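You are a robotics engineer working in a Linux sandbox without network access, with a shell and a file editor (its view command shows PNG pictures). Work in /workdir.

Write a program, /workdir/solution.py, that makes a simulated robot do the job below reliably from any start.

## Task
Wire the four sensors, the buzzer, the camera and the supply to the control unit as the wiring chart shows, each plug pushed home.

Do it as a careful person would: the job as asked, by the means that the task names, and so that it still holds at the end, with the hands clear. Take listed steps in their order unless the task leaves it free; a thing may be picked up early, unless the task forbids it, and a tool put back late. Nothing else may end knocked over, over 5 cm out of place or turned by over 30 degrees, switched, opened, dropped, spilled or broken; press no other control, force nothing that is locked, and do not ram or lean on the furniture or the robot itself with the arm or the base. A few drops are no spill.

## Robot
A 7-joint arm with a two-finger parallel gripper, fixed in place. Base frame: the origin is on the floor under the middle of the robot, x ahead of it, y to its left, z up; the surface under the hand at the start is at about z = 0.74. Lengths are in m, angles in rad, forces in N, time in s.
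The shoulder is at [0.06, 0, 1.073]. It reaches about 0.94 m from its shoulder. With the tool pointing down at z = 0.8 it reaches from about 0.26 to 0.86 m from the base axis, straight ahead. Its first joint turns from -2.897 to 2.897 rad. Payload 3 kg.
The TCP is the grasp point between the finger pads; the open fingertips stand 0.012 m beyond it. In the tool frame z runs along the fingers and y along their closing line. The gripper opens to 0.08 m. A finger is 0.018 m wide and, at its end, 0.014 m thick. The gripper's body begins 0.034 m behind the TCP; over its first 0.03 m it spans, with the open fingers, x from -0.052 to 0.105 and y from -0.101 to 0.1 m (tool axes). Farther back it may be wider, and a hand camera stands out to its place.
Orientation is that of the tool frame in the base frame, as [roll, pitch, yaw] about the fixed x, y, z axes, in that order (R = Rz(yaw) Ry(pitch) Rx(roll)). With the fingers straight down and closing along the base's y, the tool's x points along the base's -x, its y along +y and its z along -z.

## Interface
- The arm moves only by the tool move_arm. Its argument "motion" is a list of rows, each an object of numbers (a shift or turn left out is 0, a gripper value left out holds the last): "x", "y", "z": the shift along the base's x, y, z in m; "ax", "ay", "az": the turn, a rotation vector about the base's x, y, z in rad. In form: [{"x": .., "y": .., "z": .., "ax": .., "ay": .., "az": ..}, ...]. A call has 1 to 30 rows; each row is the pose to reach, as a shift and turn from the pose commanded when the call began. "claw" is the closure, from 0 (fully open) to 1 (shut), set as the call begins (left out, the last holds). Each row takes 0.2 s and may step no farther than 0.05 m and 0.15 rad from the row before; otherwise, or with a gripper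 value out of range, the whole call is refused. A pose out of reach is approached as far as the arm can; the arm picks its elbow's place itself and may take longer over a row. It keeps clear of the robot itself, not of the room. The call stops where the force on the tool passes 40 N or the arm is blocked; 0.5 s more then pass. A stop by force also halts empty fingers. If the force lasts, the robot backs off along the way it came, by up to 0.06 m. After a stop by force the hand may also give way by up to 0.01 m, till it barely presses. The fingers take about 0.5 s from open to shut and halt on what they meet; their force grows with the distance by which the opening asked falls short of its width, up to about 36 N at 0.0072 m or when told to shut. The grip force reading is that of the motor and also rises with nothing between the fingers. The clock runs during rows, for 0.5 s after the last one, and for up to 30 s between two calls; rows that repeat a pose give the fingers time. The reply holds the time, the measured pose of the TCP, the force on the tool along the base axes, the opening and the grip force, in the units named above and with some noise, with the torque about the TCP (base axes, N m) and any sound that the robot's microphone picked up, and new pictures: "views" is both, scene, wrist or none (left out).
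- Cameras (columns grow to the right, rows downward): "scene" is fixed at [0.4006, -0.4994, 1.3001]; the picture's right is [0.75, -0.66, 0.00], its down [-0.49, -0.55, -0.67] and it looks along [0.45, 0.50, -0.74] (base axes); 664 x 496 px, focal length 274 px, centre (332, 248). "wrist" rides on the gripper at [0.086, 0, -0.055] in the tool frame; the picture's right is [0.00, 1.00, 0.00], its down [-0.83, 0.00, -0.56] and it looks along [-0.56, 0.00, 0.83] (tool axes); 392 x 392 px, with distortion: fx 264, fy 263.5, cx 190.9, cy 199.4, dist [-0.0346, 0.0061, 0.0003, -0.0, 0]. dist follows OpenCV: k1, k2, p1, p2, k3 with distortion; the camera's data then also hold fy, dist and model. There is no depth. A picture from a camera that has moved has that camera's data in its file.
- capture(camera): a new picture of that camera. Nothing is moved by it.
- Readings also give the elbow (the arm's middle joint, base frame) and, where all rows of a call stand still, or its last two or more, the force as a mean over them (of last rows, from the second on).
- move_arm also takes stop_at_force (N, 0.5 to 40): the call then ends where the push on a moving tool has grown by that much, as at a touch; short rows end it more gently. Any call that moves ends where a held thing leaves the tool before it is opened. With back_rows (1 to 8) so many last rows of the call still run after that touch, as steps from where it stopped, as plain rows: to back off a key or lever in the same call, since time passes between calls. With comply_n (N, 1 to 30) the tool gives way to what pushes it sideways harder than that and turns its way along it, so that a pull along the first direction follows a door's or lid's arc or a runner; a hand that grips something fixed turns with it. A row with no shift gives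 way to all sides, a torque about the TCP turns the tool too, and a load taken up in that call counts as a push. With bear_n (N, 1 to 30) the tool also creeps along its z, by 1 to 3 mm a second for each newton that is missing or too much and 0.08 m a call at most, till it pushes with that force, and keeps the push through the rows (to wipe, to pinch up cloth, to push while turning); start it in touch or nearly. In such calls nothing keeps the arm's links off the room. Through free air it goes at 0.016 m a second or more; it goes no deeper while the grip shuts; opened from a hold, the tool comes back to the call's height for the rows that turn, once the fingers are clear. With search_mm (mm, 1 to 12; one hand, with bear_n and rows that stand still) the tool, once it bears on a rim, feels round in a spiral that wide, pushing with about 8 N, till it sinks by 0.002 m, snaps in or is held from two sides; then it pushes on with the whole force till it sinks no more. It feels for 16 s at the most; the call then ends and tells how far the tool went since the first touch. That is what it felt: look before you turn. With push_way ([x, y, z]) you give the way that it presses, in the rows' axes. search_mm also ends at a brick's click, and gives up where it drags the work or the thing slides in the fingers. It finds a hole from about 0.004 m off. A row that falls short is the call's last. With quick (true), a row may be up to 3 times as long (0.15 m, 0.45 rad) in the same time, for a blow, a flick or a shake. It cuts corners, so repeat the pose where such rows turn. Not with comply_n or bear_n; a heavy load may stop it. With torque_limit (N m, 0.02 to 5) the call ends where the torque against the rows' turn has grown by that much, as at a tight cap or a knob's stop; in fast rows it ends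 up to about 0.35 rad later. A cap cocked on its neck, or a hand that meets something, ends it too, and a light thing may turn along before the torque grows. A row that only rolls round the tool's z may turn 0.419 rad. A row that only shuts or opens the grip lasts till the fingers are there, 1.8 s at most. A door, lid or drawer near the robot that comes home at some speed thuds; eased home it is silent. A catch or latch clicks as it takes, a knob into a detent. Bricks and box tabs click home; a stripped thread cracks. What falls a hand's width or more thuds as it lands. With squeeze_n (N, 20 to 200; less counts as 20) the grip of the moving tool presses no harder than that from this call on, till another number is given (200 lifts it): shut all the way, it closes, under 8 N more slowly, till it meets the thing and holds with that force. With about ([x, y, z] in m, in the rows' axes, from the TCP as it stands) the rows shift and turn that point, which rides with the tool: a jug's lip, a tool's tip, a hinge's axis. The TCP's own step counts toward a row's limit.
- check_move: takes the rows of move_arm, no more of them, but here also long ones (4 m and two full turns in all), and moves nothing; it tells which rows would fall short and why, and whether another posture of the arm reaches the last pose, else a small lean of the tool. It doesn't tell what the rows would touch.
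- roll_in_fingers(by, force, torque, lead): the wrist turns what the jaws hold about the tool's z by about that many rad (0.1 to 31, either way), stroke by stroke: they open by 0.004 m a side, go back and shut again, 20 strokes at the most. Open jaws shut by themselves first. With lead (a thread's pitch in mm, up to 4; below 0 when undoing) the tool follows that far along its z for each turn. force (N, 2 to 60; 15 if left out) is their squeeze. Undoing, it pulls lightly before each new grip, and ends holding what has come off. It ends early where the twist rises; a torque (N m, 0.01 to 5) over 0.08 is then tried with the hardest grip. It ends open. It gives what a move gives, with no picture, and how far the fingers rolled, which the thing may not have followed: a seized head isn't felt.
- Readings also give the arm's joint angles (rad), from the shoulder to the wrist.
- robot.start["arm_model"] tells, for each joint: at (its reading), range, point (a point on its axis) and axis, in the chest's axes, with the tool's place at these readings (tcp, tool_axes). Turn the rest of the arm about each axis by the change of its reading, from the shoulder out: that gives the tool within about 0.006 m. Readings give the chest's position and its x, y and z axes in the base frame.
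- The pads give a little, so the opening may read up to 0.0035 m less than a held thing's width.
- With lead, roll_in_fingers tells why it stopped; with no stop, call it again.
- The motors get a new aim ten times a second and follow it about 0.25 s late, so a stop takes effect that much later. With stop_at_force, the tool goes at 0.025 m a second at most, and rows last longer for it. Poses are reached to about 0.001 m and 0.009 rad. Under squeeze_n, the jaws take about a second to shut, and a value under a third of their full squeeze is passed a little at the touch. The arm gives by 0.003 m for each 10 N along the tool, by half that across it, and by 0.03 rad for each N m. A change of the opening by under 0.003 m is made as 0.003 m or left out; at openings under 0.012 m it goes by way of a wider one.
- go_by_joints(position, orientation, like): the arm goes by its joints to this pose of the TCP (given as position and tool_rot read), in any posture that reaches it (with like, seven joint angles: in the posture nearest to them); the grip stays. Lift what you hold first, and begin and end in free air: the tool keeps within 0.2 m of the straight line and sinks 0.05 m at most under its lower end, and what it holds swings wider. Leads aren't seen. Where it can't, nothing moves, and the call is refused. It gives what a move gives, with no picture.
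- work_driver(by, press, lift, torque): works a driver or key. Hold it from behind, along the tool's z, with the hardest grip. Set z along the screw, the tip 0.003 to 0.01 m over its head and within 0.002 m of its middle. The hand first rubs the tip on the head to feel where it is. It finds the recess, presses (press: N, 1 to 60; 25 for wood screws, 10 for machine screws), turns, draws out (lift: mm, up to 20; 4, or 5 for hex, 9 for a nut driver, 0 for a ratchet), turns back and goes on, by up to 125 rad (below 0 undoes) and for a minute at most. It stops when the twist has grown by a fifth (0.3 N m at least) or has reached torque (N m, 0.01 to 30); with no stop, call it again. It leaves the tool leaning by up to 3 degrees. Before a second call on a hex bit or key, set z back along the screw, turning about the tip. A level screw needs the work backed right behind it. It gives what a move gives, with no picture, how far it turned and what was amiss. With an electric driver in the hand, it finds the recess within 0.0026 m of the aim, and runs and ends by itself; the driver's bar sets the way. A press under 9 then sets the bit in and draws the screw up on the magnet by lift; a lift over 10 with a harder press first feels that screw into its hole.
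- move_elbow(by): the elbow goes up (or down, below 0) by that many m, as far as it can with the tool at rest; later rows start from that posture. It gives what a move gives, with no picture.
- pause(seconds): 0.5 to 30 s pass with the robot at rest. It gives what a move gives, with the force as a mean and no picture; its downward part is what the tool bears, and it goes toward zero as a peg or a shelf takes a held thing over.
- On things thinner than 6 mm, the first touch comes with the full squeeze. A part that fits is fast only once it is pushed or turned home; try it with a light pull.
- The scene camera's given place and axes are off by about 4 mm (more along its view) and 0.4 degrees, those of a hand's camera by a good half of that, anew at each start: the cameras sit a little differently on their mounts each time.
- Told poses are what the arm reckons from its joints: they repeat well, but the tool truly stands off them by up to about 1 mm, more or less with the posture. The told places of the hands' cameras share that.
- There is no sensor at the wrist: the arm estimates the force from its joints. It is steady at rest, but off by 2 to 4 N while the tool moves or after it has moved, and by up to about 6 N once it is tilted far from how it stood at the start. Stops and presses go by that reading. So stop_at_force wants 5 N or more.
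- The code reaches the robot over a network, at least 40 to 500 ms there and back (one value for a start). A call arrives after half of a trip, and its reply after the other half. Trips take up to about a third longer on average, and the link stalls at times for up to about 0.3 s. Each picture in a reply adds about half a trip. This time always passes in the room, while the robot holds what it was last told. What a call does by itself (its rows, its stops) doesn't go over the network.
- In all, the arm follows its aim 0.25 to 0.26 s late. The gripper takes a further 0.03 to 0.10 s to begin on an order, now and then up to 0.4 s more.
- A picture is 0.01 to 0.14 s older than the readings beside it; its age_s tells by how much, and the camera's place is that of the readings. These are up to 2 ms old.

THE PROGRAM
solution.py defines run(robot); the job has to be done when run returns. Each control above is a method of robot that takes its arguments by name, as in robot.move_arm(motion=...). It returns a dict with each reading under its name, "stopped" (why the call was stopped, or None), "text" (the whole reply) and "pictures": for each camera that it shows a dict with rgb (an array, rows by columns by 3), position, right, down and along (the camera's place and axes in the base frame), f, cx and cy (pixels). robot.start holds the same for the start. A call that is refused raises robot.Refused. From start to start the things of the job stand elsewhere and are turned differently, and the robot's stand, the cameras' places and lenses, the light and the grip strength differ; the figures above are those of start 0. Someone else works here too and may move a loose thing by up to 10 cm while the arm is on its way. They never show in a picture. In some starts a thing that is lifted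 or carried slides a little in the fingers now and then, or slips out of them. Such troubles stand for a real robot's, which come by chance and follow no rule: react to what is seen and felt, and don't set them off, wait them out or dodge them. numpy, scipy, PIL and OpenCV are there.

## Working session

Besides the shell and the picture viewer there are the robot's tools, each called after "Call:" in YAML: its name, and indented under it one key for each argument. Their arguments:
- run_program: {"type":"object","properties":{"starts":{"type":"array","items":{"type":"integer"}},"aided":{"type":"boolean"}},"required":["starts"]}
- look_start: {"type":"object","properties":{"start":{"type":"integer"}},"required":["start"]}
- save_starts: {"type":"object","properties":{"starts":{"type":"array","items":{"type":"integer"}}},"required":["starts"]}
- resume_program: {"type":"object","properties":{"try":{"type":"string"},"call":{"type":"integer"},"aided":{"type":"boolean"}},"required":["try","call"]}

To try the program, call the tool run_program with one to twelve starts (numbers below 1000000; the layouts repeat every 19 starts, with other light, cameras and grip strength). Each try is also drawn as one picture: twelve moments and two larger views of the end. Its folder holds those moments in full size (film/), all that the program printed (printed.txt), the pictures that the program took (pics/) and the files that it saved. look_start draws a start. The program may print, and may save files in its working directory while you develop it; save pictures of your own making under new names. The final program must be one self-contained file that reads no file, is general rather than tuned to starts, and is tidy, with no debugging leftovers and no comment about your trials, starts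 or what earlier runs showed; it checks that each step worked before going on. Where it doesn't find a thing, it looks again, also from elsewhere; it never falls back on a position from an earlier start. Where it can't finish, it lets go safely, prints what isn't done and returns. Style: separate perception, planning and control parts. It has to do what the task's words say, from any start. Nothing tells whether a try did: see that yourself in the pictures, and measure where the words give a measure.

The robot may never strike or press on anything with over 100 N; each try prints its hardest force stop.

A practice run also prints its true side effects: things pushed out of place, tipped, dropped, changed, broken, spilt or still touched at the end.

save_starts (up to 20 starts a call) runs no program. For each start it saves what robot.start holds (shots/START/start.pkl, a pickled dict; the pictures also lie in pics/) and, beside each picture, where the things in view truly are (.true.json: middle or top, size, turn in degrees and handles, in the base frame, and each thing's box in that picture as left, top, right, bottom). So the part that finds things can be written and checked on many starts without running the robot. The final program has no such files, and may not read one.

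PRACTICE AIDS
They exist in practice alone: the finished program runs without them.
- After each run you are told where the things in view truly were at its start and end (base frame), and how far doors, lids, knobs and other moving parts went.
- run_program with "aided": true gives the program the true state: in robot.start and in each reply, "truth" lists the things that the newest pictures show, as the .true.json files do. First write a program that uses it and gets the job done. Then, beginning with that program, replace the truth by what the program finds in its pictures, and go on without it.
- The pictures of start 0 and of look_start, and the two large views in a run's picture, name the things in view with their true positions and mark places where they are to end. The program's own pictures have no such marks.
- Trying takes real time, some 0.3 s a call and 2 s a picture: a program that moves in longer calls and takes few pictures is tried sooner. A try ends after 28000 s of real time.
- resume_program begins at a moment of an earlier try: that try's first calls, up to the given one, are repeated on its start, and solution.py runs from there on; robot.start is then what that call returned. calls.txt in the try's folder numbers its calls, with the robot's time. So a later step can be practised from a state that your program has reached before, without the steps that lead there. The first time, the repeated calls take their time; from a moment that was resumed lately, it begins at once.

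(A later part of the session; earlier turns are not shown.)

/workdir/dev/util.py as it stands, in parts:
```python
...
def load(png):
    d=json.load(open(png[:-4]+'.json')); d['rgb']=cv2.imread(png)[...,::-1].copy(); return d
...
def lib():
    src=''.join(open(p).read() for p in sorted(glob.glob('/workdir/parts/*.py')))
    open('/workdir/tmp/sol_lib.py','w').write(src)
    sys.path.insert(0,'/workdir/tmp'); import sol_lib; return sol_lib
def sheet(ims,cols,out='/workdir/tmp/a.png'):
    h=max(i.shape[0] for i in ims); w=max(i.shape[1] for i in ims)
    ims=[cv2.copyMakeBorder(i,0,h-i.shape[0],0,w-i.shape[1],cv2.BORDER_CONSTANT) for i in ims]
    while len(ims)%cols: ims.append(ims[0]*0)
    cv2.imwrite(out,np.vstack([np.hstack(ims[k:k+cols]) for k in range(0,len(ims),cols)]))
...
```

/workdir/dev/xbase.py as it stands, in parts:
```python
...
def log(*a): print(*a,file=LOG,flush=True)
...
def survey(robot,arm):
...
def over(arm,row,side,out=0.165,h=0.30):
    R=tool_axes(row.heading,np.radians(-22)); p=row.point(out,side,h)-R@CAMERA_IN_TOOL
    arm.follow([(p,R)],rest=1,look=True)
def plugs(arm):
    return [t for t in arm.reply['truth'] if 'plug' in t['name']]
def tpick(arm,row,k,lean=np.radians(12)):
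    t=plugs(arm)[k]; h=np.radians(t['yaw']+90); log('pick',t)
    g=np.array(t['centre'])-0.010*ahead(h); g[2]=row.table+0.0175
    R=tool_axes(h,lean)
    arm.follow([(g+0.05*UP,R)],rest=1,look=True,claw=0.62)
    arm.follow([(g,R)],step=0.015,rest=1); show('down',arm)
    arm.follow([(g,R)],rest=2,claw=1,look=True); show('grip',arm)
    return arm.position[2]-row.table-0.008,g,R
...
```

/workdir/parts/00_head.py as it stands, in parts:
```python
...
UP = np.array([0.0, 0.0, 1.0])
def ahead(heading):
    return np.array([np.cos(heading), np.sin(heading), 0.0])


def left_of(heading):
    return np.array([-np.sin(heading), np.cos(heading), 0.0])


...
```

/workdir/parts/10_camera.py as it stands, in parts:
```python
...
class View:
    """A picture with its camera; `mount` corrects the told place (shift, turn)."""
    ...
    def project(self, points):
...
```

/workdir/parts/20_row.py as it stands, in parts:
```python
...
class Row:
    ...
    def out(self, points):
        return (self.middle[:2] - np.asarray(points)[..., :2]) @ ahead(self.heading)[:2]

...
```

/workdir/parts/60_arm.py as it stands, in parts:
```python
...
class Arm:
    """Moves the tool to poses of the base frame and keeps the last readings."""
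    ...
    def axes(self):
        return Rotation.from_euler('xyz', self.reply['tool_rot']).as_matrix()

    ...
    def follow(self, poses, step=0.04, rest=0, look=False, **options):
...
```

View /workdir/tmp/a.png

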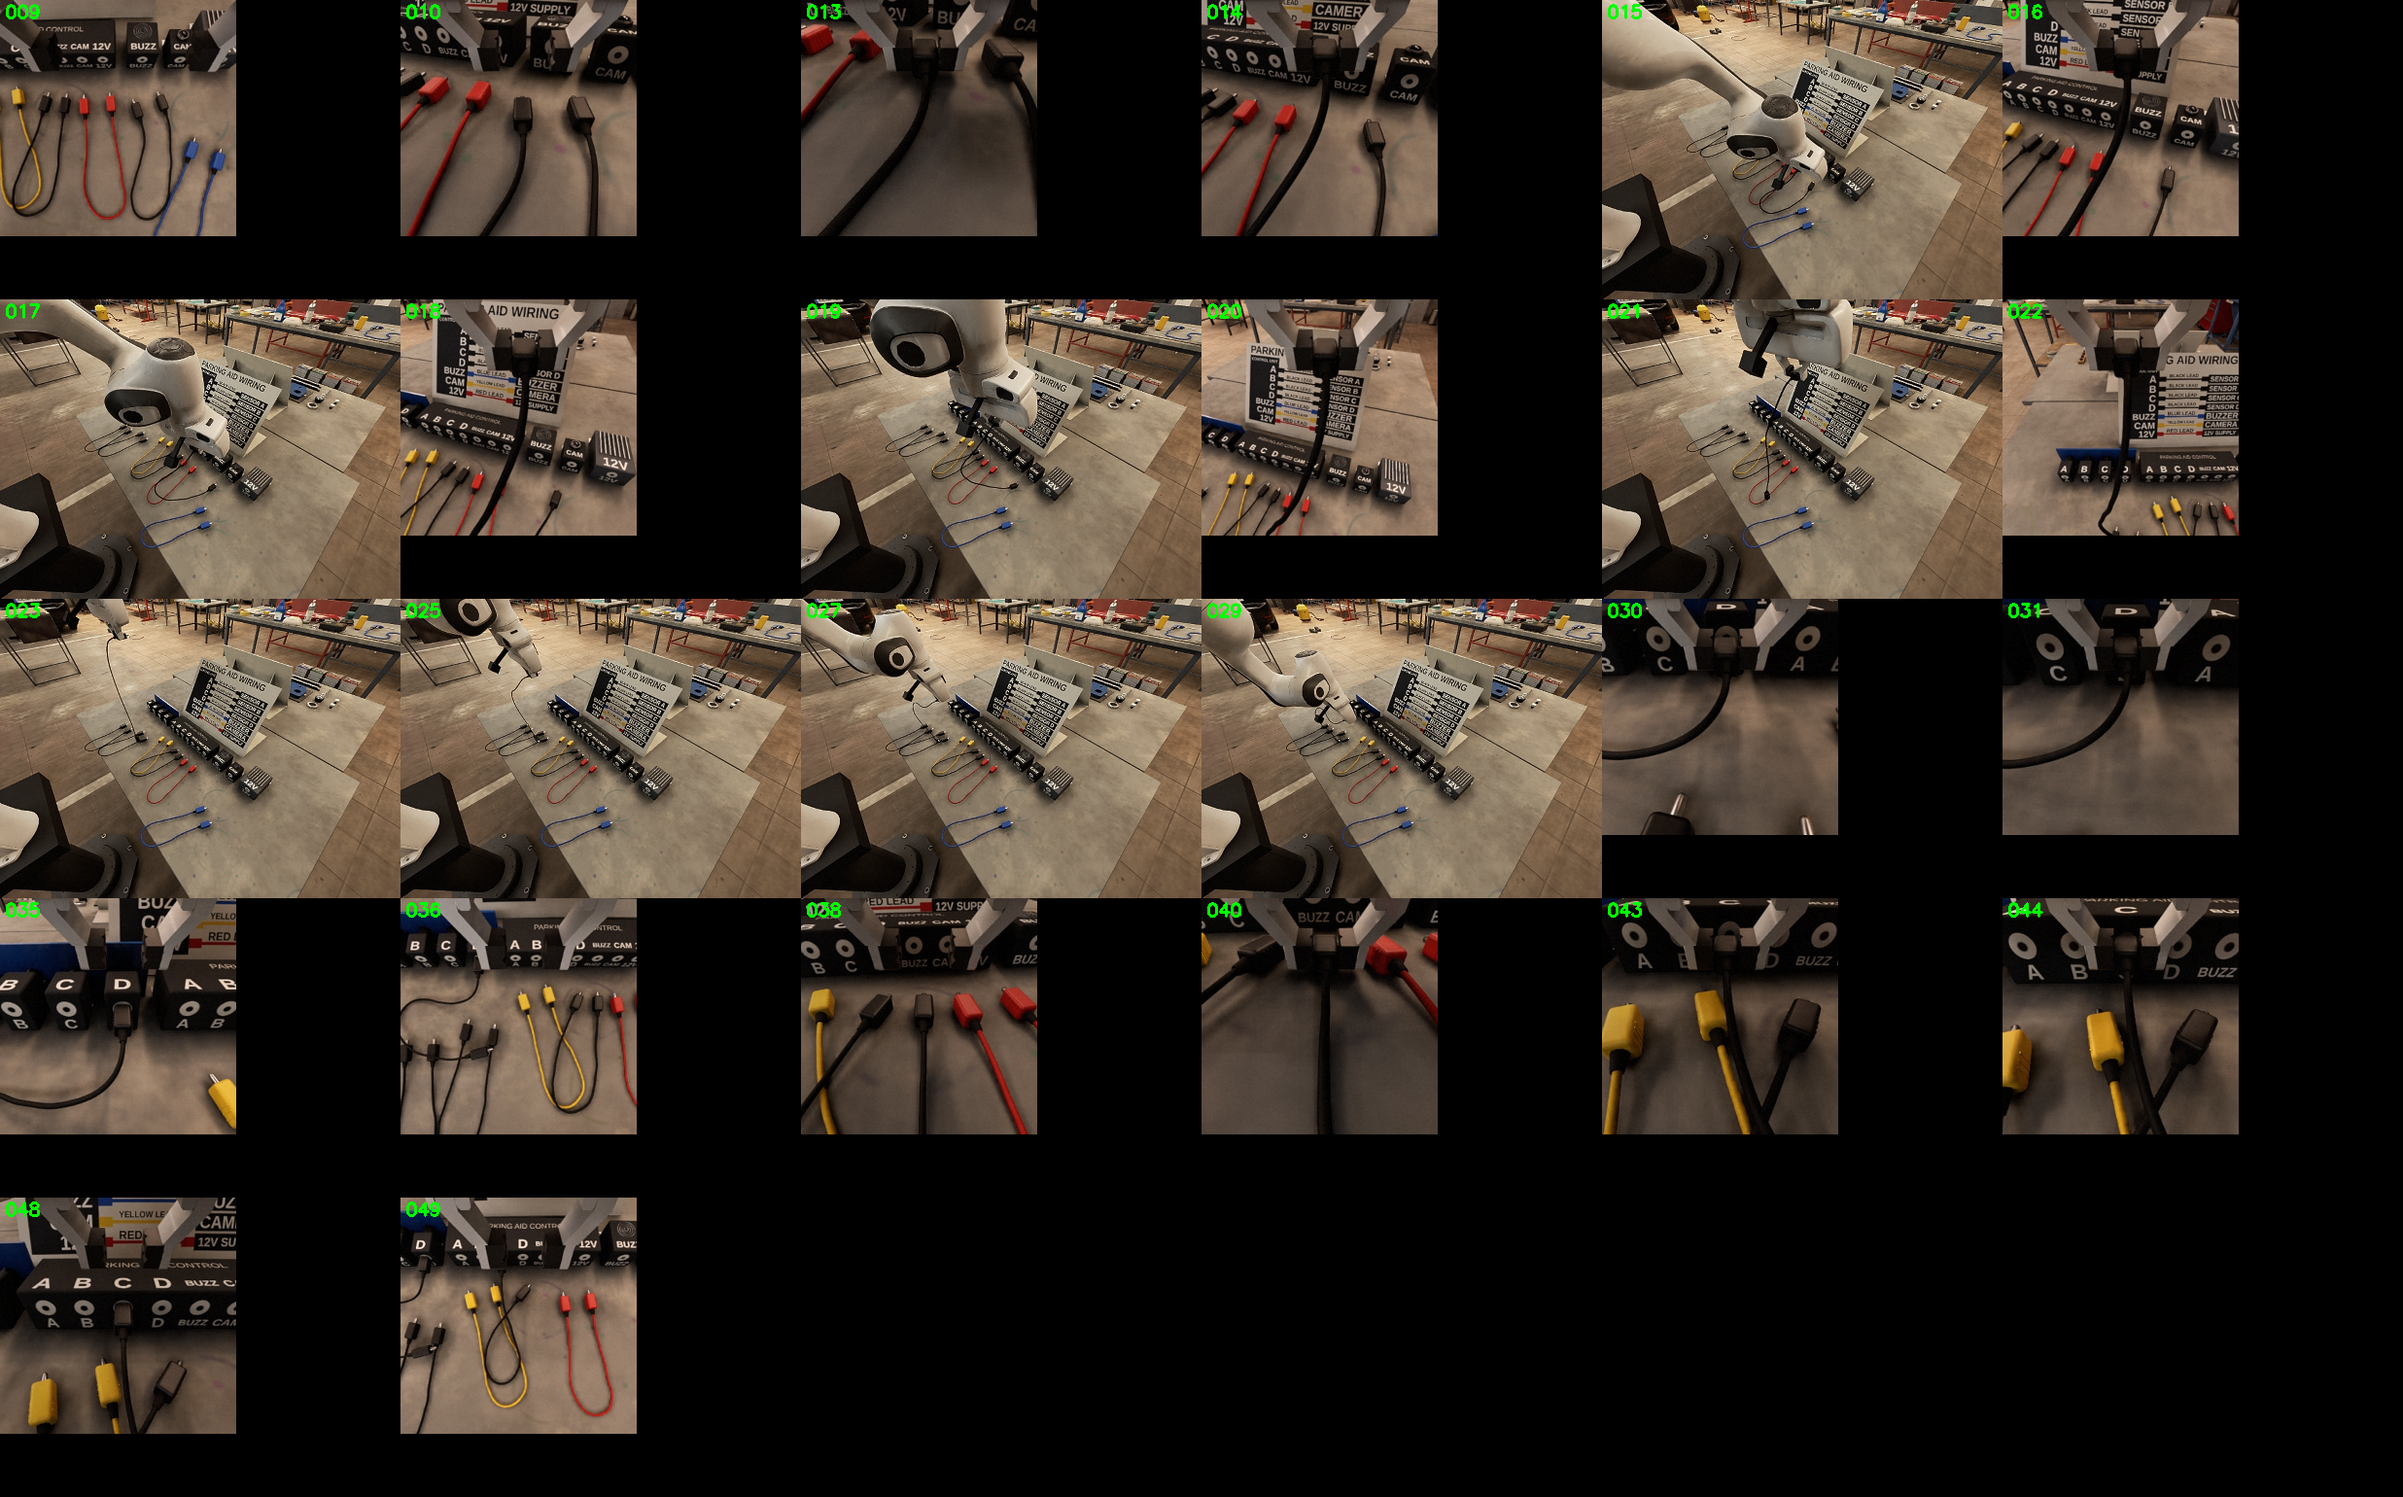

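```bash
cd /workdir; cat > tmp/t3.py <<'EOF'
import sys; sys.path.insert(0,'dev')
from util import *
S=lib()
ims=[]
rows=[]
for i in range(38):
    s=pickle.load(open(f'shots/{i}/start.pkl','rb')); v=S.View(s['pictures']['wrist'])
    T=json.load(open(f'shots/{i}/pics/000_wrist.true.json'))['things']
    rgb=cv2.GaussianBlur(v.rgb.astype(np.float32),(0,0),0.7)
    P=[t for t in T if 'plug' in t['name'] and 'box' in t]
    tab=[];out={}
    for t in P:
        q=v.project(np.array(t['centre'])+[0,0,0.008]-0.005*S.ahead(np.radians(t['yaw']+90)))
        if 15<q[0]<377 and 15<q[1]<255:
            x,y=q.round().astype(int); loc=np.median(rgb[max(y-30,0):y+30,max(x-30,0):x+30].reshape(-1,3),0)
            out.setdefault(t['name'][:5],[]).append((rgb[y,x]/loc).round(2)); tab.append(loc)
    if tab:
        tb=np.median(tab,0); n=rgb[:260]/tb
        yel=((n[...,0]+n[...,1])/2-n[...,2])*(n[...,1]>0.75*n[...,0]); red=n[...,0]-n[...,1]
        print(i,tb.round(),'blk',np.round([o.mean() for o in out.get('black',[])],2),'blue',out.get('blue ',[None])[0],'Y',n.reshape(-1,3)[np.argsort(-yel.ravel())[60]].round(2),'R',n.reshape(-1,3)[np.argsort(-red.ravel())[60]].round(2))
EOF
python3 tmp/t3.py | sed -n '1~2p'
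```

```text
0 [126. 104.  86.] blk [0.32 0.29 0.28 0.34 0.99 1.03] blue None Y [1.58 1.48 0.58] R [1.48 0.61 0.6 ]
2 [93. 93. 92.] blk [0.6  0.61] blue [0.95 1.17 1.81] Y [1.37 1.08 1.01] R [1.85 0.47 0.4 ]
4 [96. 88. 80.] blk [0.63 0.98 0.85] blue None Y [2.12 1.98 0.97] R [1.49 0.4  0.35]
6 [99. 88. 81.] blk [0.61 0.52 0.48 0.52] blue [0.64 0.9  1.54] Y [1.92 1.8  0.69] R [1.62 0.47 0.43]
8 [149. 143. 131.] blk [0.41 0.48] blue None Y [1.21 1.03 0.28] R [0.77 0.46 0.44]
10 [126. 115. 105.] blk [0.52 0.59] blue [0.76 0.98 1.51] Y [0.45 0.35 0.22] R [1.59 0.5  0.46]
12 [121. 121. 118.] blk [0.57 0.67] blue [0.81 1.01 1.45] Y [0.31 0.24 0.13] R [1.56 0.48 0.45]
14 [101.  92.  87.] blk [0.44 0.79 0.76] blue [0.66 0.9  1.46] Y [1.48 1.16 1.17] R [1.95 0.62 0.59]
16 [124. 113.  97.] blk [0.73 1.03 0.82 0.75] blue None Y [1.83 1.78 0.7 ] R [1.75 0.98 1.01]
18 [131. 125. 114.] blk [0.28 0.26 0.31 0.42 0.77 0.68] blue None Y [1.66 1.53 0.65] R [1.53 1.37 0.6 ]
20 [88. 82. 76.] blk [0.43 0.48 0.41 0.47 0.67] blue None Y [2.15 2.03 0.89] R [1.29 0.72 0.71]
22 [110. 101.  90.] blk [0.42 0.46 0.42 0.59 0.69 0.72] blue None Y [1.78 1.6  0.49] R [1.75 0.67 0.66]
24 [137. 127. 116.] blk [0.67 0.69] blue [0.76 0.93 1.36] Y [0.46 0.35 0.22] R [1.42 0.5  0.46]
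27 [147. 138. 124.] blk [0.4  0.47] blue None Y [1.57 1.46 0.7 ] R [0.91 0.47 0.46]
29 [133. 125. 121.] blk [0.39 0.45 0.62 0.56] blue [0.6  0.83 1.38] Y [1.92 1.84 0.67] R [1.65 0.74 0.74]
31 [109.  98.  88.] blk [0.54 0.53 0.56] blue [0.69 0.91 1.51] Y [1.9  1.76 0.8 ] R [1.66 0.51 0.48]
33 [142. 131. 113.] blk [0.6  0.69 0.72] blue None Y [1.32 1.21 0.71] R [1.14 1.04 0.7 ]
35 [122. 103.  90.] blk [0.8  0.68] blue None Y [0.86 0.8  0.7 ] R [1.6  0.63 0.62]
37 [165. 164. 157.] blk [1.05 0.8  0.43 0.49] blue [0.71 0.91 1.32] Y [1.01 0.83 0.26] R [1.38 0.51 0.49]
```

```bash
cd /workdir; cat > dev/x3.py <<'EOF'
def run(robot):
    import pickle
    arm=Arm(robot); row=survey(robot,arm)
    T=[]
    for side in (-0.27,-0.09,0.09,0.27):
        over(arm,row,side,0.17,0.28); T.append((arm.reply['pictures']['wrist'],arm.reply['truth']))
    t=plugs(arm)[2]; c=np.array(t['centre'])
    over(arm,row,row.side(c),row.out(c)+0.01,0.19); T.append((arm.reply['pictures']['wrist'],arm.reply['truth']))
    pickle.dump(T,open('over.pkl','wb'))
    k=int(np.argmin([np.linalg.norm(np.array(p['centre'])-c) for p in plugs(arm)]))
    log('before',t['centre'],plugs(arm)[k]['centre'])
    dz,g,R=tpick(arm,row,k)
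    H=[]
    def rel(tag):
        p=min(plugs(arm),key=lambda p:np.linalg.norm(np.array(p['centre'])-arm.position))
        h=np.arctan2(arm.axes[1,1],arm.axes[0,1])-np.pi/2; d=np.array(p['centre'])-arm.position
        log('rel',tag,(np.array([d@ahead(h),d@left_of(h),d[2]])*1000).round(1),p['tilt'],round(p['yaw']+90-np.degrees(h)),arm.reply['gripper_width'],arm.reply['stopped'],arm.reply.get('heard'))
        H.append({k:v for k,v in arm.reply.items()})
    rel('grip')
    for i,d in enumerate([(0,0,0.08),(0,0.08,0.08),(0,-0.08,0.08),(0,0.0,0.03),(0,0,0.1),(0,0,0.03)]):
        arm.follow([(g+d[1]*left_of(row.heading)+d[2]*UP,R)],rest=1,look=True); rel(i)
    pickle.dump(H,open('hand.pkl','wb'))
    arm.follow([(g+0.002*UP,R)],rest=1); arm.follow([(g,R)],rest=2,claw=0.6); arm.follow([(g+0.1*UP,R)])
EOF
cat parts/00_head.py parts/10_camera.py parts/20_row.py parts/60_arm.py dev/xbase.py dev/x3.py > solution.py
```

```text
(no output)
```

Call:
run_program:
  starts: [2,4,5,6,12,14,16,22,35,37]
  aided: true

```text
start 2: the program ran to its end; ended at 49 s after 23 calls; force stops 0; side effects: none; picture: runs/007_start2/film.png
truly, at the start (base frame, m): black lead middle [0.018, 0.634, 0.744]; black plug middle [0.111, 0.713, 0.748], turned -63.0 degrees; black plug middle [0.137, 0.65, 0.748], turned -68.0 degrees; black lead middle [0.136, 0.643, 0.743]; black plug middle [0.204, 0.743, 0.748], turned -49.0 degrees; black plug middle [0.237, 0.705, 0.748], turned -49.0 degrees; black lead middle [0.301, 0.389, 0.743]; black plug middle [0.355, 0.495, 0.748], turned -39.0 degrees; black plug middle [0.394, 0.464, 0.748], turned -39.0 degrees; black lead middle [0.448, 0.234, 0.743]; black plug middle [0.482, 0.348, 0.748], turned -28.0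 degrees; black plug middle [0.526, 0.324, 0.748], turned -28.0 degrees; blue lead middle [0.549, 0.214, 0.743]; blue plug middle [0.6, 0.321, 0.748], turned -38.0 degrees; blue plug middle [0.64, 0.291, 0.748], turned -38.0 degrees; yellow lead middle [0.197, 0.566, 0.743]
truly, at the end (base frame, m): black lead middle [0.018, 0.634, 0.744]; black plug middle [0.111, 0.713, 0.748], turned -63.0 degrees; black plug middle [0.137, 0.65, 0.748], turned -68.0 degrees; black lead middle [0.136, 0.643, 0.743]; black plug middle [0.204, 0.743, 0.748], turned -49.0 degrees; black plug middle [0.237, 0.705, 0.748], turned -49.0 degrees; black lead middle [0.301, 0.389, 0.743]; black plug middle [0.355, 0.495, 0.748], turned -39.0 degrees; black plug middle [0.394, 0.464, 0.748], turned -39.0 degrees; black lead middle [0.448, 0.234, 0.743]; black plug middle [0.482, 0.348, 0.748], turned -28.0 degrees; black plug middle [0.526, 0.324, 0.748], turned -28.0 degrees; blue lead middle [0.549, 0.214, 0.743]; blue plug middle [0.6, 0.321, 0.748], turned -38.0 degrees; blue plug middle [0.64, 0.291, 0.748], turned -38.0 degrees; yellow lead middle [0.197, 0.566, 0.743]

start 4: the program ran to its end; ended at 41 s after 23 calls; force stops 0; side effects: none; picture: runs/007_start4/film.png
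truly, at the start (base frame, m): black lead middle [0.184, 0.568, 0.743]; black plug middle [0.268, 0.653, 0.748], turned -57.0 degrees; black plug middle [0.295, 0.611, 0.748], turned -57.0 degrees; black lead middle [0.22, 0.391, 0.743]; black plug middle [0.287, 0.49, 0.748], turned -46.0 degrees; black plug middle [0.321, 0.454, 0.748], turned -46.0 degrees; black lead middle [0.437, 0.324, 0.743]; black plug middle [0.485, 0.433, 0.748], turned -36.0 degrees; black plug middle [0.526, 0.404, 0.748], turned -36.0 degrees; black lead middle [0.543, 0.147, 0.744]; black plug middle [0.577, 0.26, 0.748], turned -29.0 degrees; black plug middle [0.623, 0.237, 0.748], turned -31.0 degrees; blue lead middle [0.568, 0.158, 0.746]; blue plug middle [0.677, 0.206, 0.748], turned -79.0 degrees; blue plug middle [0.687, 0.156, 0.748], turned -78.0 degrees; yellow lead middle [0.349, 0.423, 0.743]
truly, at the end (base frame, m): black lead middle [0.184, 0.568, 0.743]; black plug middle [0.268, 0.653, 0.748], turned -57.0 degrees; black plug middle [0.295, 0.611, 0.748], turned -57.0 degrees; black lead middle [0.22, 0.395, 0.743]; black plug middle [0.287, 0.49, 0.748], turned -48.0 degrees; black plug middle [0.324, 0.459, 0.748], turned -45.0 degrees; black lead middle [0.437, 0.324, 0.743]; black plug middle [0.485, 0.433, 0.748], turned -36.0 degrees; black plug middle [0.526, 0.404, 0.748], turned -36.0 degrees; black lead middle [0.543, 0.147, 0.744]; black plug middle [0.577, 0.26, 0.748], turned -29.0 degrees; black plug middle [0.623, 0.237, 0.748], turned -31.0 degrees; blue lead middle [0.568, 0.158, 0.746]; blue plug middle [0.677, 0.206, 0.748], turned -79.0 degrees; blue plug middle [0.687, 0.156, 0.748], turned -78.0 degrees; yellow lead middle [0.351, 0.422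, 0.743]

start 5: the program ran to its end; ended at 39 s after 23 calls; force stops 0; side effects: none; picture: runs/007_start5/film.png
truly, at the start (base frame, m): black lead middle [0.145, 0.557, 0.743]; black plug middle [0.219, 0.65, 0.748], turned -51.0 degrees; black plug middle [0.251, 0.612, 0.748], turned -51.0 degrees; black lead middle [0.217, 0.372, 0.743]; black plug middle [0.271, 0.478, 0.748], turned -39.0 degrees; black plug middle [0.31, 0.447, 0.748], turned -39.0 degrees; black lead middle [0.358, 0.338, 0.743]; black plug middle [0.424, 0.436, 0.748], turned -46.0 degrees; black plug middle [0.459, 0.4, 0.748], turned -46.0 degrees; black lead middle [0.571, 0.17, 0.743]; black plug middle [0.563, 0.289, 0.748], turned -8.0 degrees; black plug middle [0.612, 0.282, 0.748], turned -8.0 degrees; blue lead middle [0.615, 0.072, 0.743]; blue plug middle [0.63, 0.191, 0.748], turned -16.0 degrees; blue plug middle [0.676, 0.174, 0.748], turned -20.0 degrees; yellow lead middle [0.272, 0.422, 0.744]
truly, at the end (base frame, m): black lead middle [0.145, 0.557, 0.743]; black plug middle [0.219, 0.65, 0.748], turned -51.0 degrees; black plug middle [0.251, 0.612, 0.748], turned -51.0 degrees; black lead middle [0.222, 0.37, 0.743]; black plug middle [0.271, 0.479, 0.748], turned -38.0 degrees; black plug middle [0.31, 0.448, 0.748], turned -29.0 degrees; black lead middle [0.358, 0.338, 0.743]; black plug middle [0.424, 0.436, 0.748], turned -46.0 degrees; black plug middle [0.459, 0.4, 0.748], turned -46.0 degrees; black lead middle [0.571, 0.17, 0.743]; black plug middle [0.563, 0.289, 0.748], turned -8.0 degrees; black plug middle [0.612, 0.282, 0.748], turned -8.0 degrees; blue lead middle [0.615, 0.072, 0.743]; blue plug middle [0.63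, 0.191, 0.748], turned -16.0 degrees; blue plug middle [0.676, 0.174, 0.748], turned -20.0 degrees; yellow lead middle [0.272, 0.422, 0.744]

start 6: the program ran to its end; ended at 40 s after 23 calls; force stops 0; side effects: none; picture: runs/007_start6/film.png
truly, at the start (base frame, m): black lead middle [0.492, 0.24, 0.743]; black plug middle [0.61, 0.251, 0.748], turned -97.0 degrees; black plug middle [0.604, 0.201, 0.748], turned -97.0 degrees; black lead middle [0.484, 0.157, 0.743]; black plug middle [0.603, 0.152, 0.748], turned -104.0 degrees; black plug middle [0.591, 0.104, 0.748], turned -104.0 degrees; black lead middle [0.491, -0.041, 0.749]; black plug middle [0.61, -0.03, 0.748], turned -100.0 degrees; black plug middle [0.601, -0.079, 0.748], turned -100.0 degrees; black lead middle [0.397, -0.239, 0.744]; black plug middle [0.516, -0.235, 0.748], turned -101.0 degrees; black plug middle [0.507, -0.284, 0.748], turned -100.0 degrees; blue lead middle [0.41, -0.349, 0.743]; blue plug middle [0.529, -0.339, 0.748], turned -97.0 degrees; blue plug middle [0.523, -0.389, 0.748], turned -97.0 degrees; yellow lead middle [0.412, -0.017, 0.743]
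truly, at the end (base frame, m): black lead middle [0.492, 0.24, 0.743]; black plug middle [0.61, 0.251, 0.748], turned -97.0 degrees; black plug middle [0.604, 0.201, 0.748], turned -97.0 degrees; black lead middle [0.489, 0.155, 0.743]; black plug middle [0.603, 0.152, 0.748], turned -105.0 degrees; black plug middle [0.6, 0.102, 0.748], turned -104.0 degrees; black lead middle [0.491, -0.041, 0.749]; black plug middle [0.61, -0.03, 0.748], turned -100.0 degrees; black plug middle [0.601, -0.079, 0.748], turned -100.0 degrees; black lead middle [0.397, -0.239, 0.744]; black plug middle [0.516, -0.235, 0.748], turned -101.0 degrees; black plug middle [0.507, -0.284, 0.748], turned -100.0 degrees; blue lead middle [0.41, -0.349, 0.743]; blue plug middle [0.529, -0.339, 0.748], turned -97.0 degrees; blue plug middle [0.523, -0.389, 0.748], turned -97.0 degrees; yellow lead middle [0.412, -0.017, 0.743]

start 12: the program ran to its end; ended at 40 s after 23 calls; force stops 0; side effects: none; picture: runs/007_start12/film.png
truly, at the start (base frame, m): black lead middle [0.144, 0.553, 0.744]; black plug middle [0.138, 0.673, 0.748], turned -10.0 degrees; black plug middle [0.187, 0.663, 0.748], turned -12.0 degrees; black lead middle [0.187, 0.483, 0.744]; black plug middle [0.221, 0.598, 0.748], turned -30.0 degrees; black plug middle [0.263, 0.573, 0.748], turned -31.0 degrees; black lead middle [0.387, 0.384, 0.744]; black plug middle [0.422, 0.5, 0.748], turned -29.0 degrees; black plug middle [0.463, 0.472, 0.748], turned -30.0 degrees; black lead middle [0.419, 0.224, 0.745]; black plug middle [0.506, 0.3, 0.748], turned -65.0 degrees; black plug middle [0.535, 0.26, 0.748], turned -62.0 degrees; blue lead middle [0.549, 0.116, 0.743]; blue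 plug middle [0.596, 0.225, 0.748], turned -36.0 degrees; blue plug middle [0.637, 0.195, 0.748], turned -36.0 degrees; yellow lead middle [0.297, 0.448, 0.743]
truly, at the end (base frame, m): black lead middle [0.134, 0.555, 0.744]; black plug middle [0.138, 0.673, 0.748], turned -15.0 degrees; black plug middle [0.187, 0.663, 0.748], turned -14.0 degrees; black lead middle [0.167, 0.5, 0.744]; black plug middle [0.222, 0.6, 0.749], turned -36.0 degrees; black plug middle [0.265, 0.574, 0.748], turned -41.0 degrees; black plug middle [0.422, 0.5, 0.748], turned -29.0 degrees; black plug middle [0.463, 0.472, 0.748], turned -30.0 degrees; black lead middle [0.419, 0.224, 0.745]; black plug middle [0.506, 0.3, 0.748], turned -65.0 degrees; black plug middle [0.535, 0.26, 0.748], turned -62.0 degrees; blue lead middle [0.549, 0.116, 0.743]; blue plug middle [0.596, 0.225, 0.748], turned -36.0 degrees; blue plug middle [0.637, 0.195, 0.748], turned -36.0 degrees; yellow lead middle [0.297, 0.448, 0.743]; yellow plug middle [0.333, 0.562, 0.748], turned -29.0 degrees

start 14: the program ran to its end; ended at 41 s after 23 calls; force stops 0; side effects: none; picture: runs/007_start14/film.png
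truly, at the start (base frame, m): black lead middle [0.092, 0.521, 0.745]; black plug middle [0.151, 0.63, 0.748], turned -36.0 degrees; black plug middle [0.179, 0.593, 0.748], turned -36.0 degrees; black lead middle [0.128, 0.486, 0.744]; black plug middle [0.219, 0.563, 0.748], turned -57.0 degrees; black plug middle [0.242, 0.52, 0.748], turned -64.0 degrees; black lead middle [0.377, 0.381, 0.743]; black plug middle [0.408, 0.496, 0.748], turned -27.0 degrees; black plug middle [0.453, 0.473, 0.748], turned -27.0 degrees; black lead middle [0.521, 0.249, 0.743]; black plug middle [0.553, 0.364, 0.748], turned -27.0 degrees; black plug middle [0.597, 0.341, 0.748], turned -27.0 degrees; blue lead middle [0.585, 0.15, 0.743]; blue plug middle [0.626, 0.261, 0.748], turned -32.0 degrees; blue plug middle [0.668, 0.235, 0.748], turned -32.0 degrees; yellow lead middle [0.243, 0.516, 0.743]
truly, at the end (base frame, m): black lead middle [0.07, 0.542, 0.743]; black plug middle [0.15, 0.63, 0.748], turned -50.0 degrees; black plug middle [0.176, 0.595, 0.748], turned -53.0 degrees; black lead middle [0.139, 0.477, 0.744]; black plug middle [0.219, 0.563, 0.748], turned -57.0 degrees; black plug middle [0.25, 0.524, 0.748], turned -53.0 degrees; black lead middle [0.377, 0.381, 0.743]; black plug middle [0.408, 0.496, 0.748], turned -27.0 degrees; black plug middle [0.453, 0.473, 0.748], turned -27.0 degrees; black lead middle [0.521, 0.249, 0.743]; black plug middle [0.553, 0.364, 0.748], turned -27.0 degrees; black plug middle [0.597, 0.341, 0.748], turned -27.0 degrees; blue lead middle [0.585, 0.15, 0.743]; blue plug middle [0.626, 0.261, 0.748], turned -32.0 degrees; blue plug middle [0.668, 0.235, 0.748], turned -32.0 degrees; yellow lead middle [0.24, 0.519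, 0.743]

start 16: the program ran to its end; ended at 43 s after 23 calls; force stops 1, the hardest at 40 N; side effects: none; picture: runs/007_start16/film.png
truly, at the start (base frame, m): black lead middle [0.246, 0.451, 0.744]; black plug middle [0.291, 0.564, 0.748], turned -33.0 degrees; black plug middle [0.328, 0.533, 0.748], turned -31.0 degrees; black lead middle [0.295, 0.402, 0.744]; black plug middle [0.366, 0.481, 0.748], turned -59.0 degrees; black plug middle [0.396, 0.477, 0.748], turned -46.0 degrees; black lead middle [0.511, 0.323, 0.743]; black plug middle [0.561, 0.431, 0.748], turned -37.0 degrees; black plug middle [0.601, 0.401, 0.748], turned -37.0 degrees; black lead middle [0.597, 0.14, 0.744]; black plug middle [0.644, 0.257, 0.748], turned -30.0 degrees; black plug middle [0.668, 0.223, 0.748], turned -26.0 degrees; blue lead middle [0.664, 0.109, 0.744]; blue plug middle [0.75, 0.192, 0.748], turned -56.0 degrees; blue plug middle [0.775, 0.15, 0.748], turned -58.0 degrees; yellow lead middle [0.414, 0.387, 0.743]
truly, at the end (base frame, m): black lead middle [0.248, 0.452, 0.744]; black plug middle [0.292, 0.564, 0.748], turned -29.0 degrees; black plug middle [0.322, 0.541, 0.748], turned -33.0 degrees; black lead middle [0.29, 0.404, 0.744]; black plug middle [0.367, 0.482, 0.748], turned -59.0 degrees; black plug middle [0.397, 0.467, 0.748], turned -48.0 degrees; black lead middle [0.511, 0.323, 0.743]; black plug middle [0.561, 0.431, 0.748], turned -37.0 degrees; black plug middle [0.601, 0.401, 0.748], turned -37.0 degrees; black lead middle [0.597, 0.14, 0.744]; black plug middle [0.644, 0.257, 0.748], turned -30.0 degrees; black plug middle [0.668, 0.223, 0.748], turned -26.0 degrees; blue lead middle [0.664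, 0.109, 0.744]; blue plug middle [0.75, 0.192, 0.748], turned -56.0 degrees; blue plug middle [0.775, 0.15, 0.748], turned -58.0 degrees; yellow lead middle [0.414, 0.387, 0.743]

start 22: the program ran to its end; ended at 37 s after 23 calls; force stops 0; side effects: none; picture: runs/007_start22/film.png
truly, at the start (base frame, m): black lead middle [0.142, 0.55, 0.743]; black plug middle [0.227, 0.634, 0.748], turned -57.0 degrees; black plug middle [0.254, 0.592, 0.748], turned -57.0 degrees; black lead middle [0.226, 0.384, 0.743]; black plug middle [0.258, 0.499, 0.748], turned -28.0 degrees; black plug middle [0.302, 0.476, 0.748], turned -28.0 degrees; black lead middle [0.43, 0.254, 0.743]; black plug middle [0.432, 0.368, 0.748], turned -18.0 degrees; black plug middle [0.484, 0.366, 0.748], turned -14.0 degrees; black lead middle [0.497, 0.084, 0.746]; black plug middle [0.534, 0.201, 0.748], turned -30.0 degrees; black plug middle [0.582, 0.165, 0.748], turned -33.0 degrees; blue lead middle [0.532, 0.085, 0.744]; blue plug middle [0.631, 0.149, 0.748], turned -71.0 degrees; blue plug middle [0.651, 0.101, 0.748], turned -65.0 degrees; yellow lead middle [0.313, 0.328, 0.743]
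truly, at the end (base frame, m): black lead middle [0.142, 0.55, 0.743]; black plug middle [0.227, 0.634, 0.748], turned -57.0 degrees; black plug middle [0.254, 0.592, 0.748], turned -57.0 degrees; black lead middle [0.224, 0.387, 0.743]; black plug middle [0.258, 0.5, 0.748], turned -29.0 degrees; black plug middle [0.303, 0.478, 0.748], turned -26.0 degrees; black lead middle [0.43, 0.254, 0.743]; black plug middle [0.432, 0.368, 0.748], turned -18.0 degrees; black plug middle [0.484, 0.366, 0.748], turned -14.0 degrees; black lead middle [0.497, 0.084, 0.746]; black plug middle [0.534, 0.201, 0.748], turned -30.0 degrees; black plug middle [0.582, 0.165, 0.748], turned -33.0 degrees; blue lead middle [0.532, 0.085, 0.744]; blue plug middle [0.631, 0.149, 0.748], turned -71.0 degrees; blue plug middle [0.651, 0.101, 0.748], turned -65.0 degrees; yellow lead middle [0.314, 0.327, 0.743]

start 35: the program ran to its end; ended at 45 s after 23 calls; force stops 0; side effects: none; picture: runs/007_start35/film.png
truly, at the start (base frame, m): black lead middle [0.246, 0.451, 0.744]; black plug middle [0.291, 0.564, 0.748], turned -33.0 degrees; black plug middle [0.328, 0.533, 0.748], turned -31.0 degrees; black lead middle [0.295, 0.402, 0.744]; black plug middle [0.366, 0.481, 0.748], turned -59.0 degrees; black plug middle [0.396, 0.477, 0.748], turned -46.0 degrees; black lead middle [0.511, 0.323, 0.743]; black plug middle [0.561, 0.431, 0.748], turned -37.0 degrees; black plug middle [0.601, 0.401, 0.748], turned -37.0 degrees; black lead middle [0.597, 0.14, 0.744]; black plug middle [0.644, 0.257, 0.748], turned -30.0 degrees; black plug middle [0.668, 0.223, 0.748], turned -26.0 degrees; blue lead middle [0.664, 0.109, 0.744]; blue plug middle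 [0.75, 0.192, 0.748], turned -56.0 degrees; blue plug middle [0.775, 0.15, 0.748], turned -58.0 degrees; yellow lead middle [0.414, 0.387, 0.743]
truly, at the end (base frame, m): black lead middle [0.248, 0.452, 0.744]; black plug middle [0.291, 0.563, 0.748], turned -29.0 degrees; black plug middle [0.323, 0.541, 0.748], turned -34.0 degrees; black lead middle [0.291, 0.403, 0.744]; black plug middle [0.367, 0.481, 0.748], turned -60.0 degrees; black plug middle [0.398, 0.466, 0.748], turned -48.0 degrees; black lead middle [0.511, 0.323, 0.743]; black plug middle [0.561, 0.431, 0.748], turned -37.0 degrees; black plug middle [0.601, 0.401, 0.748], turned -37.0 degrees; black lead middle [0.597, 0.14, 0.744]; black plug middle [0.644, 0.257, 0.748], turned -30.0 degrees; black plug middle [0.668, 0.223, 0.748], turned -26.0 degrees; blue lead middle [0.664, 0.109, 0.744]; blue plug middle [0.75, 0.192, 0.748], turned -56.0 degrees; blue plug middle [0.775, 0.15, 0.748], turned -58.0 degrees; yellow lead middle [0.414, 0.387, 0.743]

start 37: the program ran to its end; ended at 44 s after 23 calls; force stops 0; side effects: none; picture: runs/007_start37/film.png
truly, at the start (base frame, m): black lead middle [0.446, 0.318, 0.743]; black plug middle [0.562, 0.346, 0.748], turned -88.0 degrees; black plug middle [0.563, 0.296, 0.748], turned -88.0 degrees; black lead middle [0.422, 0.139, 0.743]; black plug middle [0.522, 0.204, 0.748], turned -69.0 degrees; black plug middle [0.54, 0.158, 0.748], turned -69.0 degrees; black lead middle [0.484, 0.033, 0.743]; black plug middle [0.603, 0.025, 0.748], turned -106.0 degrees; black plug middle [0.59, -0.023, 0.748], turned -106.0 degrees; black lead middle [0.437, -0.192, 0.744]; black plug middle [0.557, -0.178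, 0.748], turned -95.0 degrees; black plug middle [0.548, -0.227, 0.748], turned -96.0 degrees; blue lead middle [0.437, -0.275, 0.744]; blue plug middle [0.55, -0.31, 0.748], turned -118.0 degrees; blue plug middle [0.527, -0.355, 0.748], turned -119.0 degrees; yellow lead middle [0.501, 0.118, 0.749]
truly, at the end (base frame, m): black lead middle [0.446, 0.318, 0.743]; black plug middle [0.562, 0.346, 0.748], turned -88.0 degrees; black plug middle [0.563, 0.296, 0.748], turned -88.0 degrees; black lead middle [0.421, 0.147, 0.743]; black plug middle [0.522, 0.204, 0.748], turned -72.0 degrees; black plug middle [0.541, 0.16, 0.748], turned -72.0 degrees; black lead middle [0.484, 0.033, 0.743]; black lead middle [0.437, -0.192, 0.744]; blue lead middle [0.437, -0.275, 0.744]; yellow lead middle [0.501, 0.119, 0.748]; yellow plug middle [0.617, 0.144, 0.748], turned -92.0 degrees; yellow plug middle [0.615, 0.094, 0.748], turned -92.0 degrees; red lead middle [0.435, -0.073, 0.743]
```

```bash
cd /workdir; for s in 2 4 5 6 12 14 16 22 35 37; do echo "== $s $(head -1 runs/007_start$s/log.txt)"; grep "^rel" runs/007_start$s/log.txt | sed 's/rel //; s/None//g; s/  */ /g' | tr '\n' ';' | cut -c1-400; echo; done; grep "^down\|^grip" runs/007_start16/log.txt | cut -c1-330;  python3 -c "
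import sys; sys.path.insert(0,'dev'); from util import *
ims=[]
for s in [2,4,5,6,12,14,16,22,35,37]:
    T=pickle.load(open(f'runs/007_start{s}/over.pkl','rb')); im=T[4][0]['rgb'][::-1,::-1,::-1].copy(); cv2.putText(im,str(s),(5,18),0,0.6,(0,255,0),2); ims.append(im)
sheet(ims,5)"
```

```text
== 2 [0.4381 0.5646 0.7752] 44.993435466304696 [-1.2 -0.2  1.4  3.3 -2.2 -0.9] 14
grip [-36.2 -9.4 -58.5] 88 -19 0.0 ;0 [ -36.6 -9.2 -138.9] 88 -19 0.0 ;1 [ -9.1 -24.4 -139.1] 90 -14 0.0 ;2 [ -42.5 70.7 -139.1] 88 -19 0.0 ;3 [-36.5 -9.5 -89.6] 88 -19 0.0 ;4 [ -36.2 -9.4 -159.1] 88 -19 0.0 ;5 [-36.7 -9.7 -89.4] 88 -19 0.0 ;

== 4 [0.5433 0.4582 0.7741] 45.03299799365798 [ 2.4  1.   0.8  0.5 -0.7  0.9] 14
grip [10.1 -0.2 -9.6] 90 0 0.0152 ;0 [10. 0. -9.2] 90 0 0.0152 ;1 [ 9.8 0.2 -9.6] 90 0 0.0152 ;2 [ 9.3 -0.4 -9.8] 90 0 0.0152 ;3 [ 9.7 0.5 -9.3] 90 0 0.0152 ;4 [ 9.8 -0.3 -10.1] 90 0 0.0152 ;5 [10. -0.3 -9.1] 90 0 0.0152 ;

== 5 [0.5093 0.4941 0.7744] 45.023458096470776 [0.6 0.5 0.9 0.6 1.5 0.4] 14
grip [ 10.2 0.3 -10. ] 90 0 0.0149 ;0 [ 9.8 0.2 -10.1] 90 0 0.0149 ;1 [ 10. -0.1 -10. ] 90 0 0.0149 ;2 [10.7 0.4 -9.4] 90 0 0.0149 ;3 [ 10.3 0.1 -10. ] 90 0 0.0149 ;4 [ 10.6 0.2 -10.1] 90 0 0.0149 ;5 [ 10.5 0. -10. ] 90 0 0.0149 ;

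== 6 [ 0.6594 -0.0589  0.7745] -0.007554163519183573 [-0.4  1.5  1.6  0.  -1.5  1.2] 14
grip [ 9.9 0. -9.6] 90 0 0.015 ;0 [ 9.2 0.2 -9.7] 90 0 0.015 ;1 [ 9.3 -0.6 -9.5] 90 0 0.015 ;2 [10.1 0.7 -9.5] 90 0 0.015 ;3 [10. -0.4 -9.8] 90 0 0.015 ;4 [ 9.5 -0.1 -9.8] 90 0 0.015 ;5 [ 9.5 -0.3 -10. ] 90 0 0.015 ;

== 12 [0.4722 0.5296 0.7743] 44.98707481736528 [ 2.3  2.8  1.9 -2.  -0.9 -2.3] 14
grip [10.8 -0. -9.9] 89 0 0.0151 ;0 [10.5 0. -9.3] 89 0 0.0151 ;1 [10.8 -0.1 -9.9] 89 0 0.0151 ;2 [10.6 -0.7 -9. ] 89 0 0.0151 ;3 [10.3 -0.4 -9.3] 89 0 0.0151 ;4 [10.5 0.5 -9.6] 89 0 0.0151 ;5 [ 10.9 -0.1 -10.1] 89 0 0.0151 ;

== 14 [0.4742 0.5308 0.7737] 45.006739645968736 [-1.2 -0.5 -0.3  1.4 -1.2 -4. ] 14
grip [ 9.5 -0. -9.6] 90 0 0.0149 ;0 [ 9.8 -0. -9.9] 90 0 0.0149 ;1 [ 9.6 -0.7 -9.4] 90 0 0.0149 ;2 [ 10.2 -0.3 -10. ] 90 0 0.0149 ;3 [ 9.9 -0.2 -9.7] 90 0 0.0149 ;4 [10.2 -0.1 -9.8] 90 0 0.0149 ;5 [ 9.8 -0.1 -9.8] 90 0 0.0149 ;

== 16 [0.616  0.4585 0.7744] 44.987557025864305 [0.6 2.  1.9 0.3 0.3 2.8] 14
grip [ 10.5 0.9 -10.3] 90 1 0.0152 ;0 [ 10.6 0.3 -10. ] 90 1 0.0152 ;1 [ 9.7 1. -10.5] 90 1 0.0152 ;2 [ 10.2 0.9 -10.4] 90 0 0.0152 ;3 [ 9.9 0.7 -9.8] 90 0 0.0152 ;4 [ 9.9 1.2 -10.4] 90 0 0.0152 ;5 [ 10.4 0.4 -10. ] 90 0 0.0152 ;

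== 22 [0.5099 0.4235 0.7733] 45.000337886421754 [-2.  -1.2 -1.8  3.6 -4.1 -1.2] 14
grip [10.5 -0.3 -8.8] 90 0 0.0154 ;0 [10.3 0.2 -8.9] 90 0 0.0154 ;1 [10.4 0.4 -8.5] 90 0 0.0154 ;2 [10.6 0.1 -8.8] 90 0 0.0154 ;3 [10.4 -0.2 -8.5] 90 0 0.0154 ;4 [10.3 -0.2 -8.8] 90 0 0.0154 ;5 [11. 0.3 -8.5] 90 0 0.0154 ;

== 35 [0.6137 0.4605 0.7749] 45.07098623021667 [ 1.5  1.7  3.6 -2.4 -3.3  0.5] 14
grip [ 10.8 -0.8 -10.6] 90 0 0.0152 ;0 [ 10.2 -0.4 -10.9] 90 0 0.0152 ;1 [ 10.9 -0.4 -10.4] 90 0 0.0152 ;2 [ 10.8 -0.4 -10.6] 90 0 0.0152 ;3 [ 10.1 -0.8 -10.7] 90 0 0.0152 ;4 [ 10.9 -0.6 -10.4] 90 0 0.0152 ;5 [ 10.5 0. -10.6] 90 0 0.0152 ;

== 37 [ 0.6614 -0.0099  0.774 ] -0.025299344362250984 [-0.3 -0.4 -0.1  2.5 -4.9  0.3] 14
grip [10.1 0.5 -9.4] 90 0 0.0149 ;0 [10.1 -0.2 -9.9] 90 0 0.0149 ;1 [10. -0.3 -9.3] 90 0 0.0149 ;2 [ 9.9 0.3 -9.7] 90 0 0.0149 ;3 [10.1 0.3 -9.6] 90 0 0.0149 ;4 [10.3 -0.1 -9.2] 90 0 0.0149 ;5 [10.3 -0.3 -8.9] 90 0 0.0149 ;

down {'stopped': None, 't': 27.8, 'position': [0.3575, 0.4759, 0.7582], 'wrist_force': [0.3, 1.3, 1.4], 'gripper_width': 0.0301, 'grip_force': 0.2}
grip {'stopped': None, 't': 29.3, 'position': [0.3575, 0.4758, 0.7583], 'wrist_force': [-0.2, 1.7, 2.9], 'mean force': [-0.14, 1.37, 2.22], 'gripper_width': 0.0152, 'grip_force': 35.0}
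```

View /workdir/tmp/a.png

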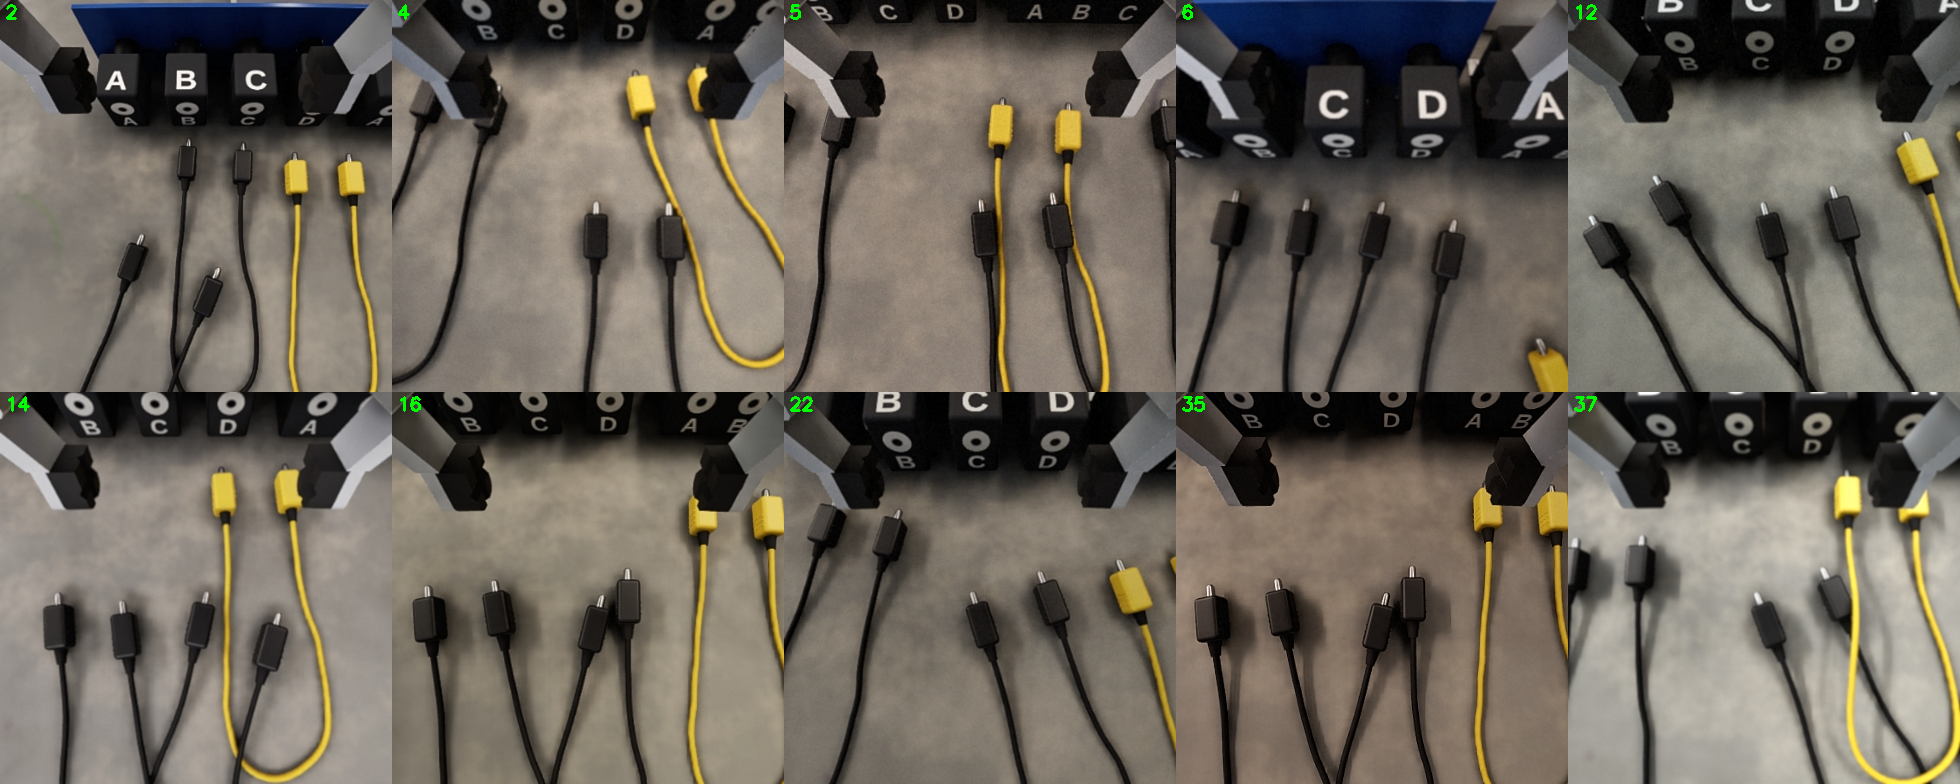

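```bash
cd /workdir; head -6 runs/007_start2/log.txt | cut -c1-330; cat runs/007_start2/calls.txt | sed -n 10,16p; python3 dev/util.py 007_start2 4 0.8 14-19
```

```text
[0.4381 0.5646 0.7752] 44.993435466304696 [-1.2 -0.2  1.4  3.3 -2.2 -0.9] 14
before [0.204, 0.743, 0.748] [0.204, 0.743, 0.748]
pick {'name': 'black plug', 'centre': [0.204, 0.743, 0.748], 'size': [0.016, 0.016, 0.05], 'yaw': -49.0, 'tilt': 90, 'foot_top_z': [0.74, 0.756]}
down {'stopped': None, 't': 32.5, 'position': [0.1584, 0.6809, 0.8076], 'wrist_force': [-1.1, -0.4, 0.4], 'gripper_width': 0.0304, 'grip_force': 0.2}
grip {'stopped': None, 't': 34.1, 'position': [0.1582, 0.6808, 0.8065], 'wrist_force': [-1.1, -0.2, 0.7], 'mean force': [-1.12, -0.18, 0.62], 'gripper_width': 0.0, 'grip_force': 23.7}
rel grip [-36.2  -9.4 -58.5] 88 -19 0.0 None None
10 26.2 s move_arm
11 27.9 s move_arm
12 30.5 s move_arm
13 32.5 s move_arm
14 34.1 s move_arm
15 35.8 s move_arm
16 37.6 s move_arm
```

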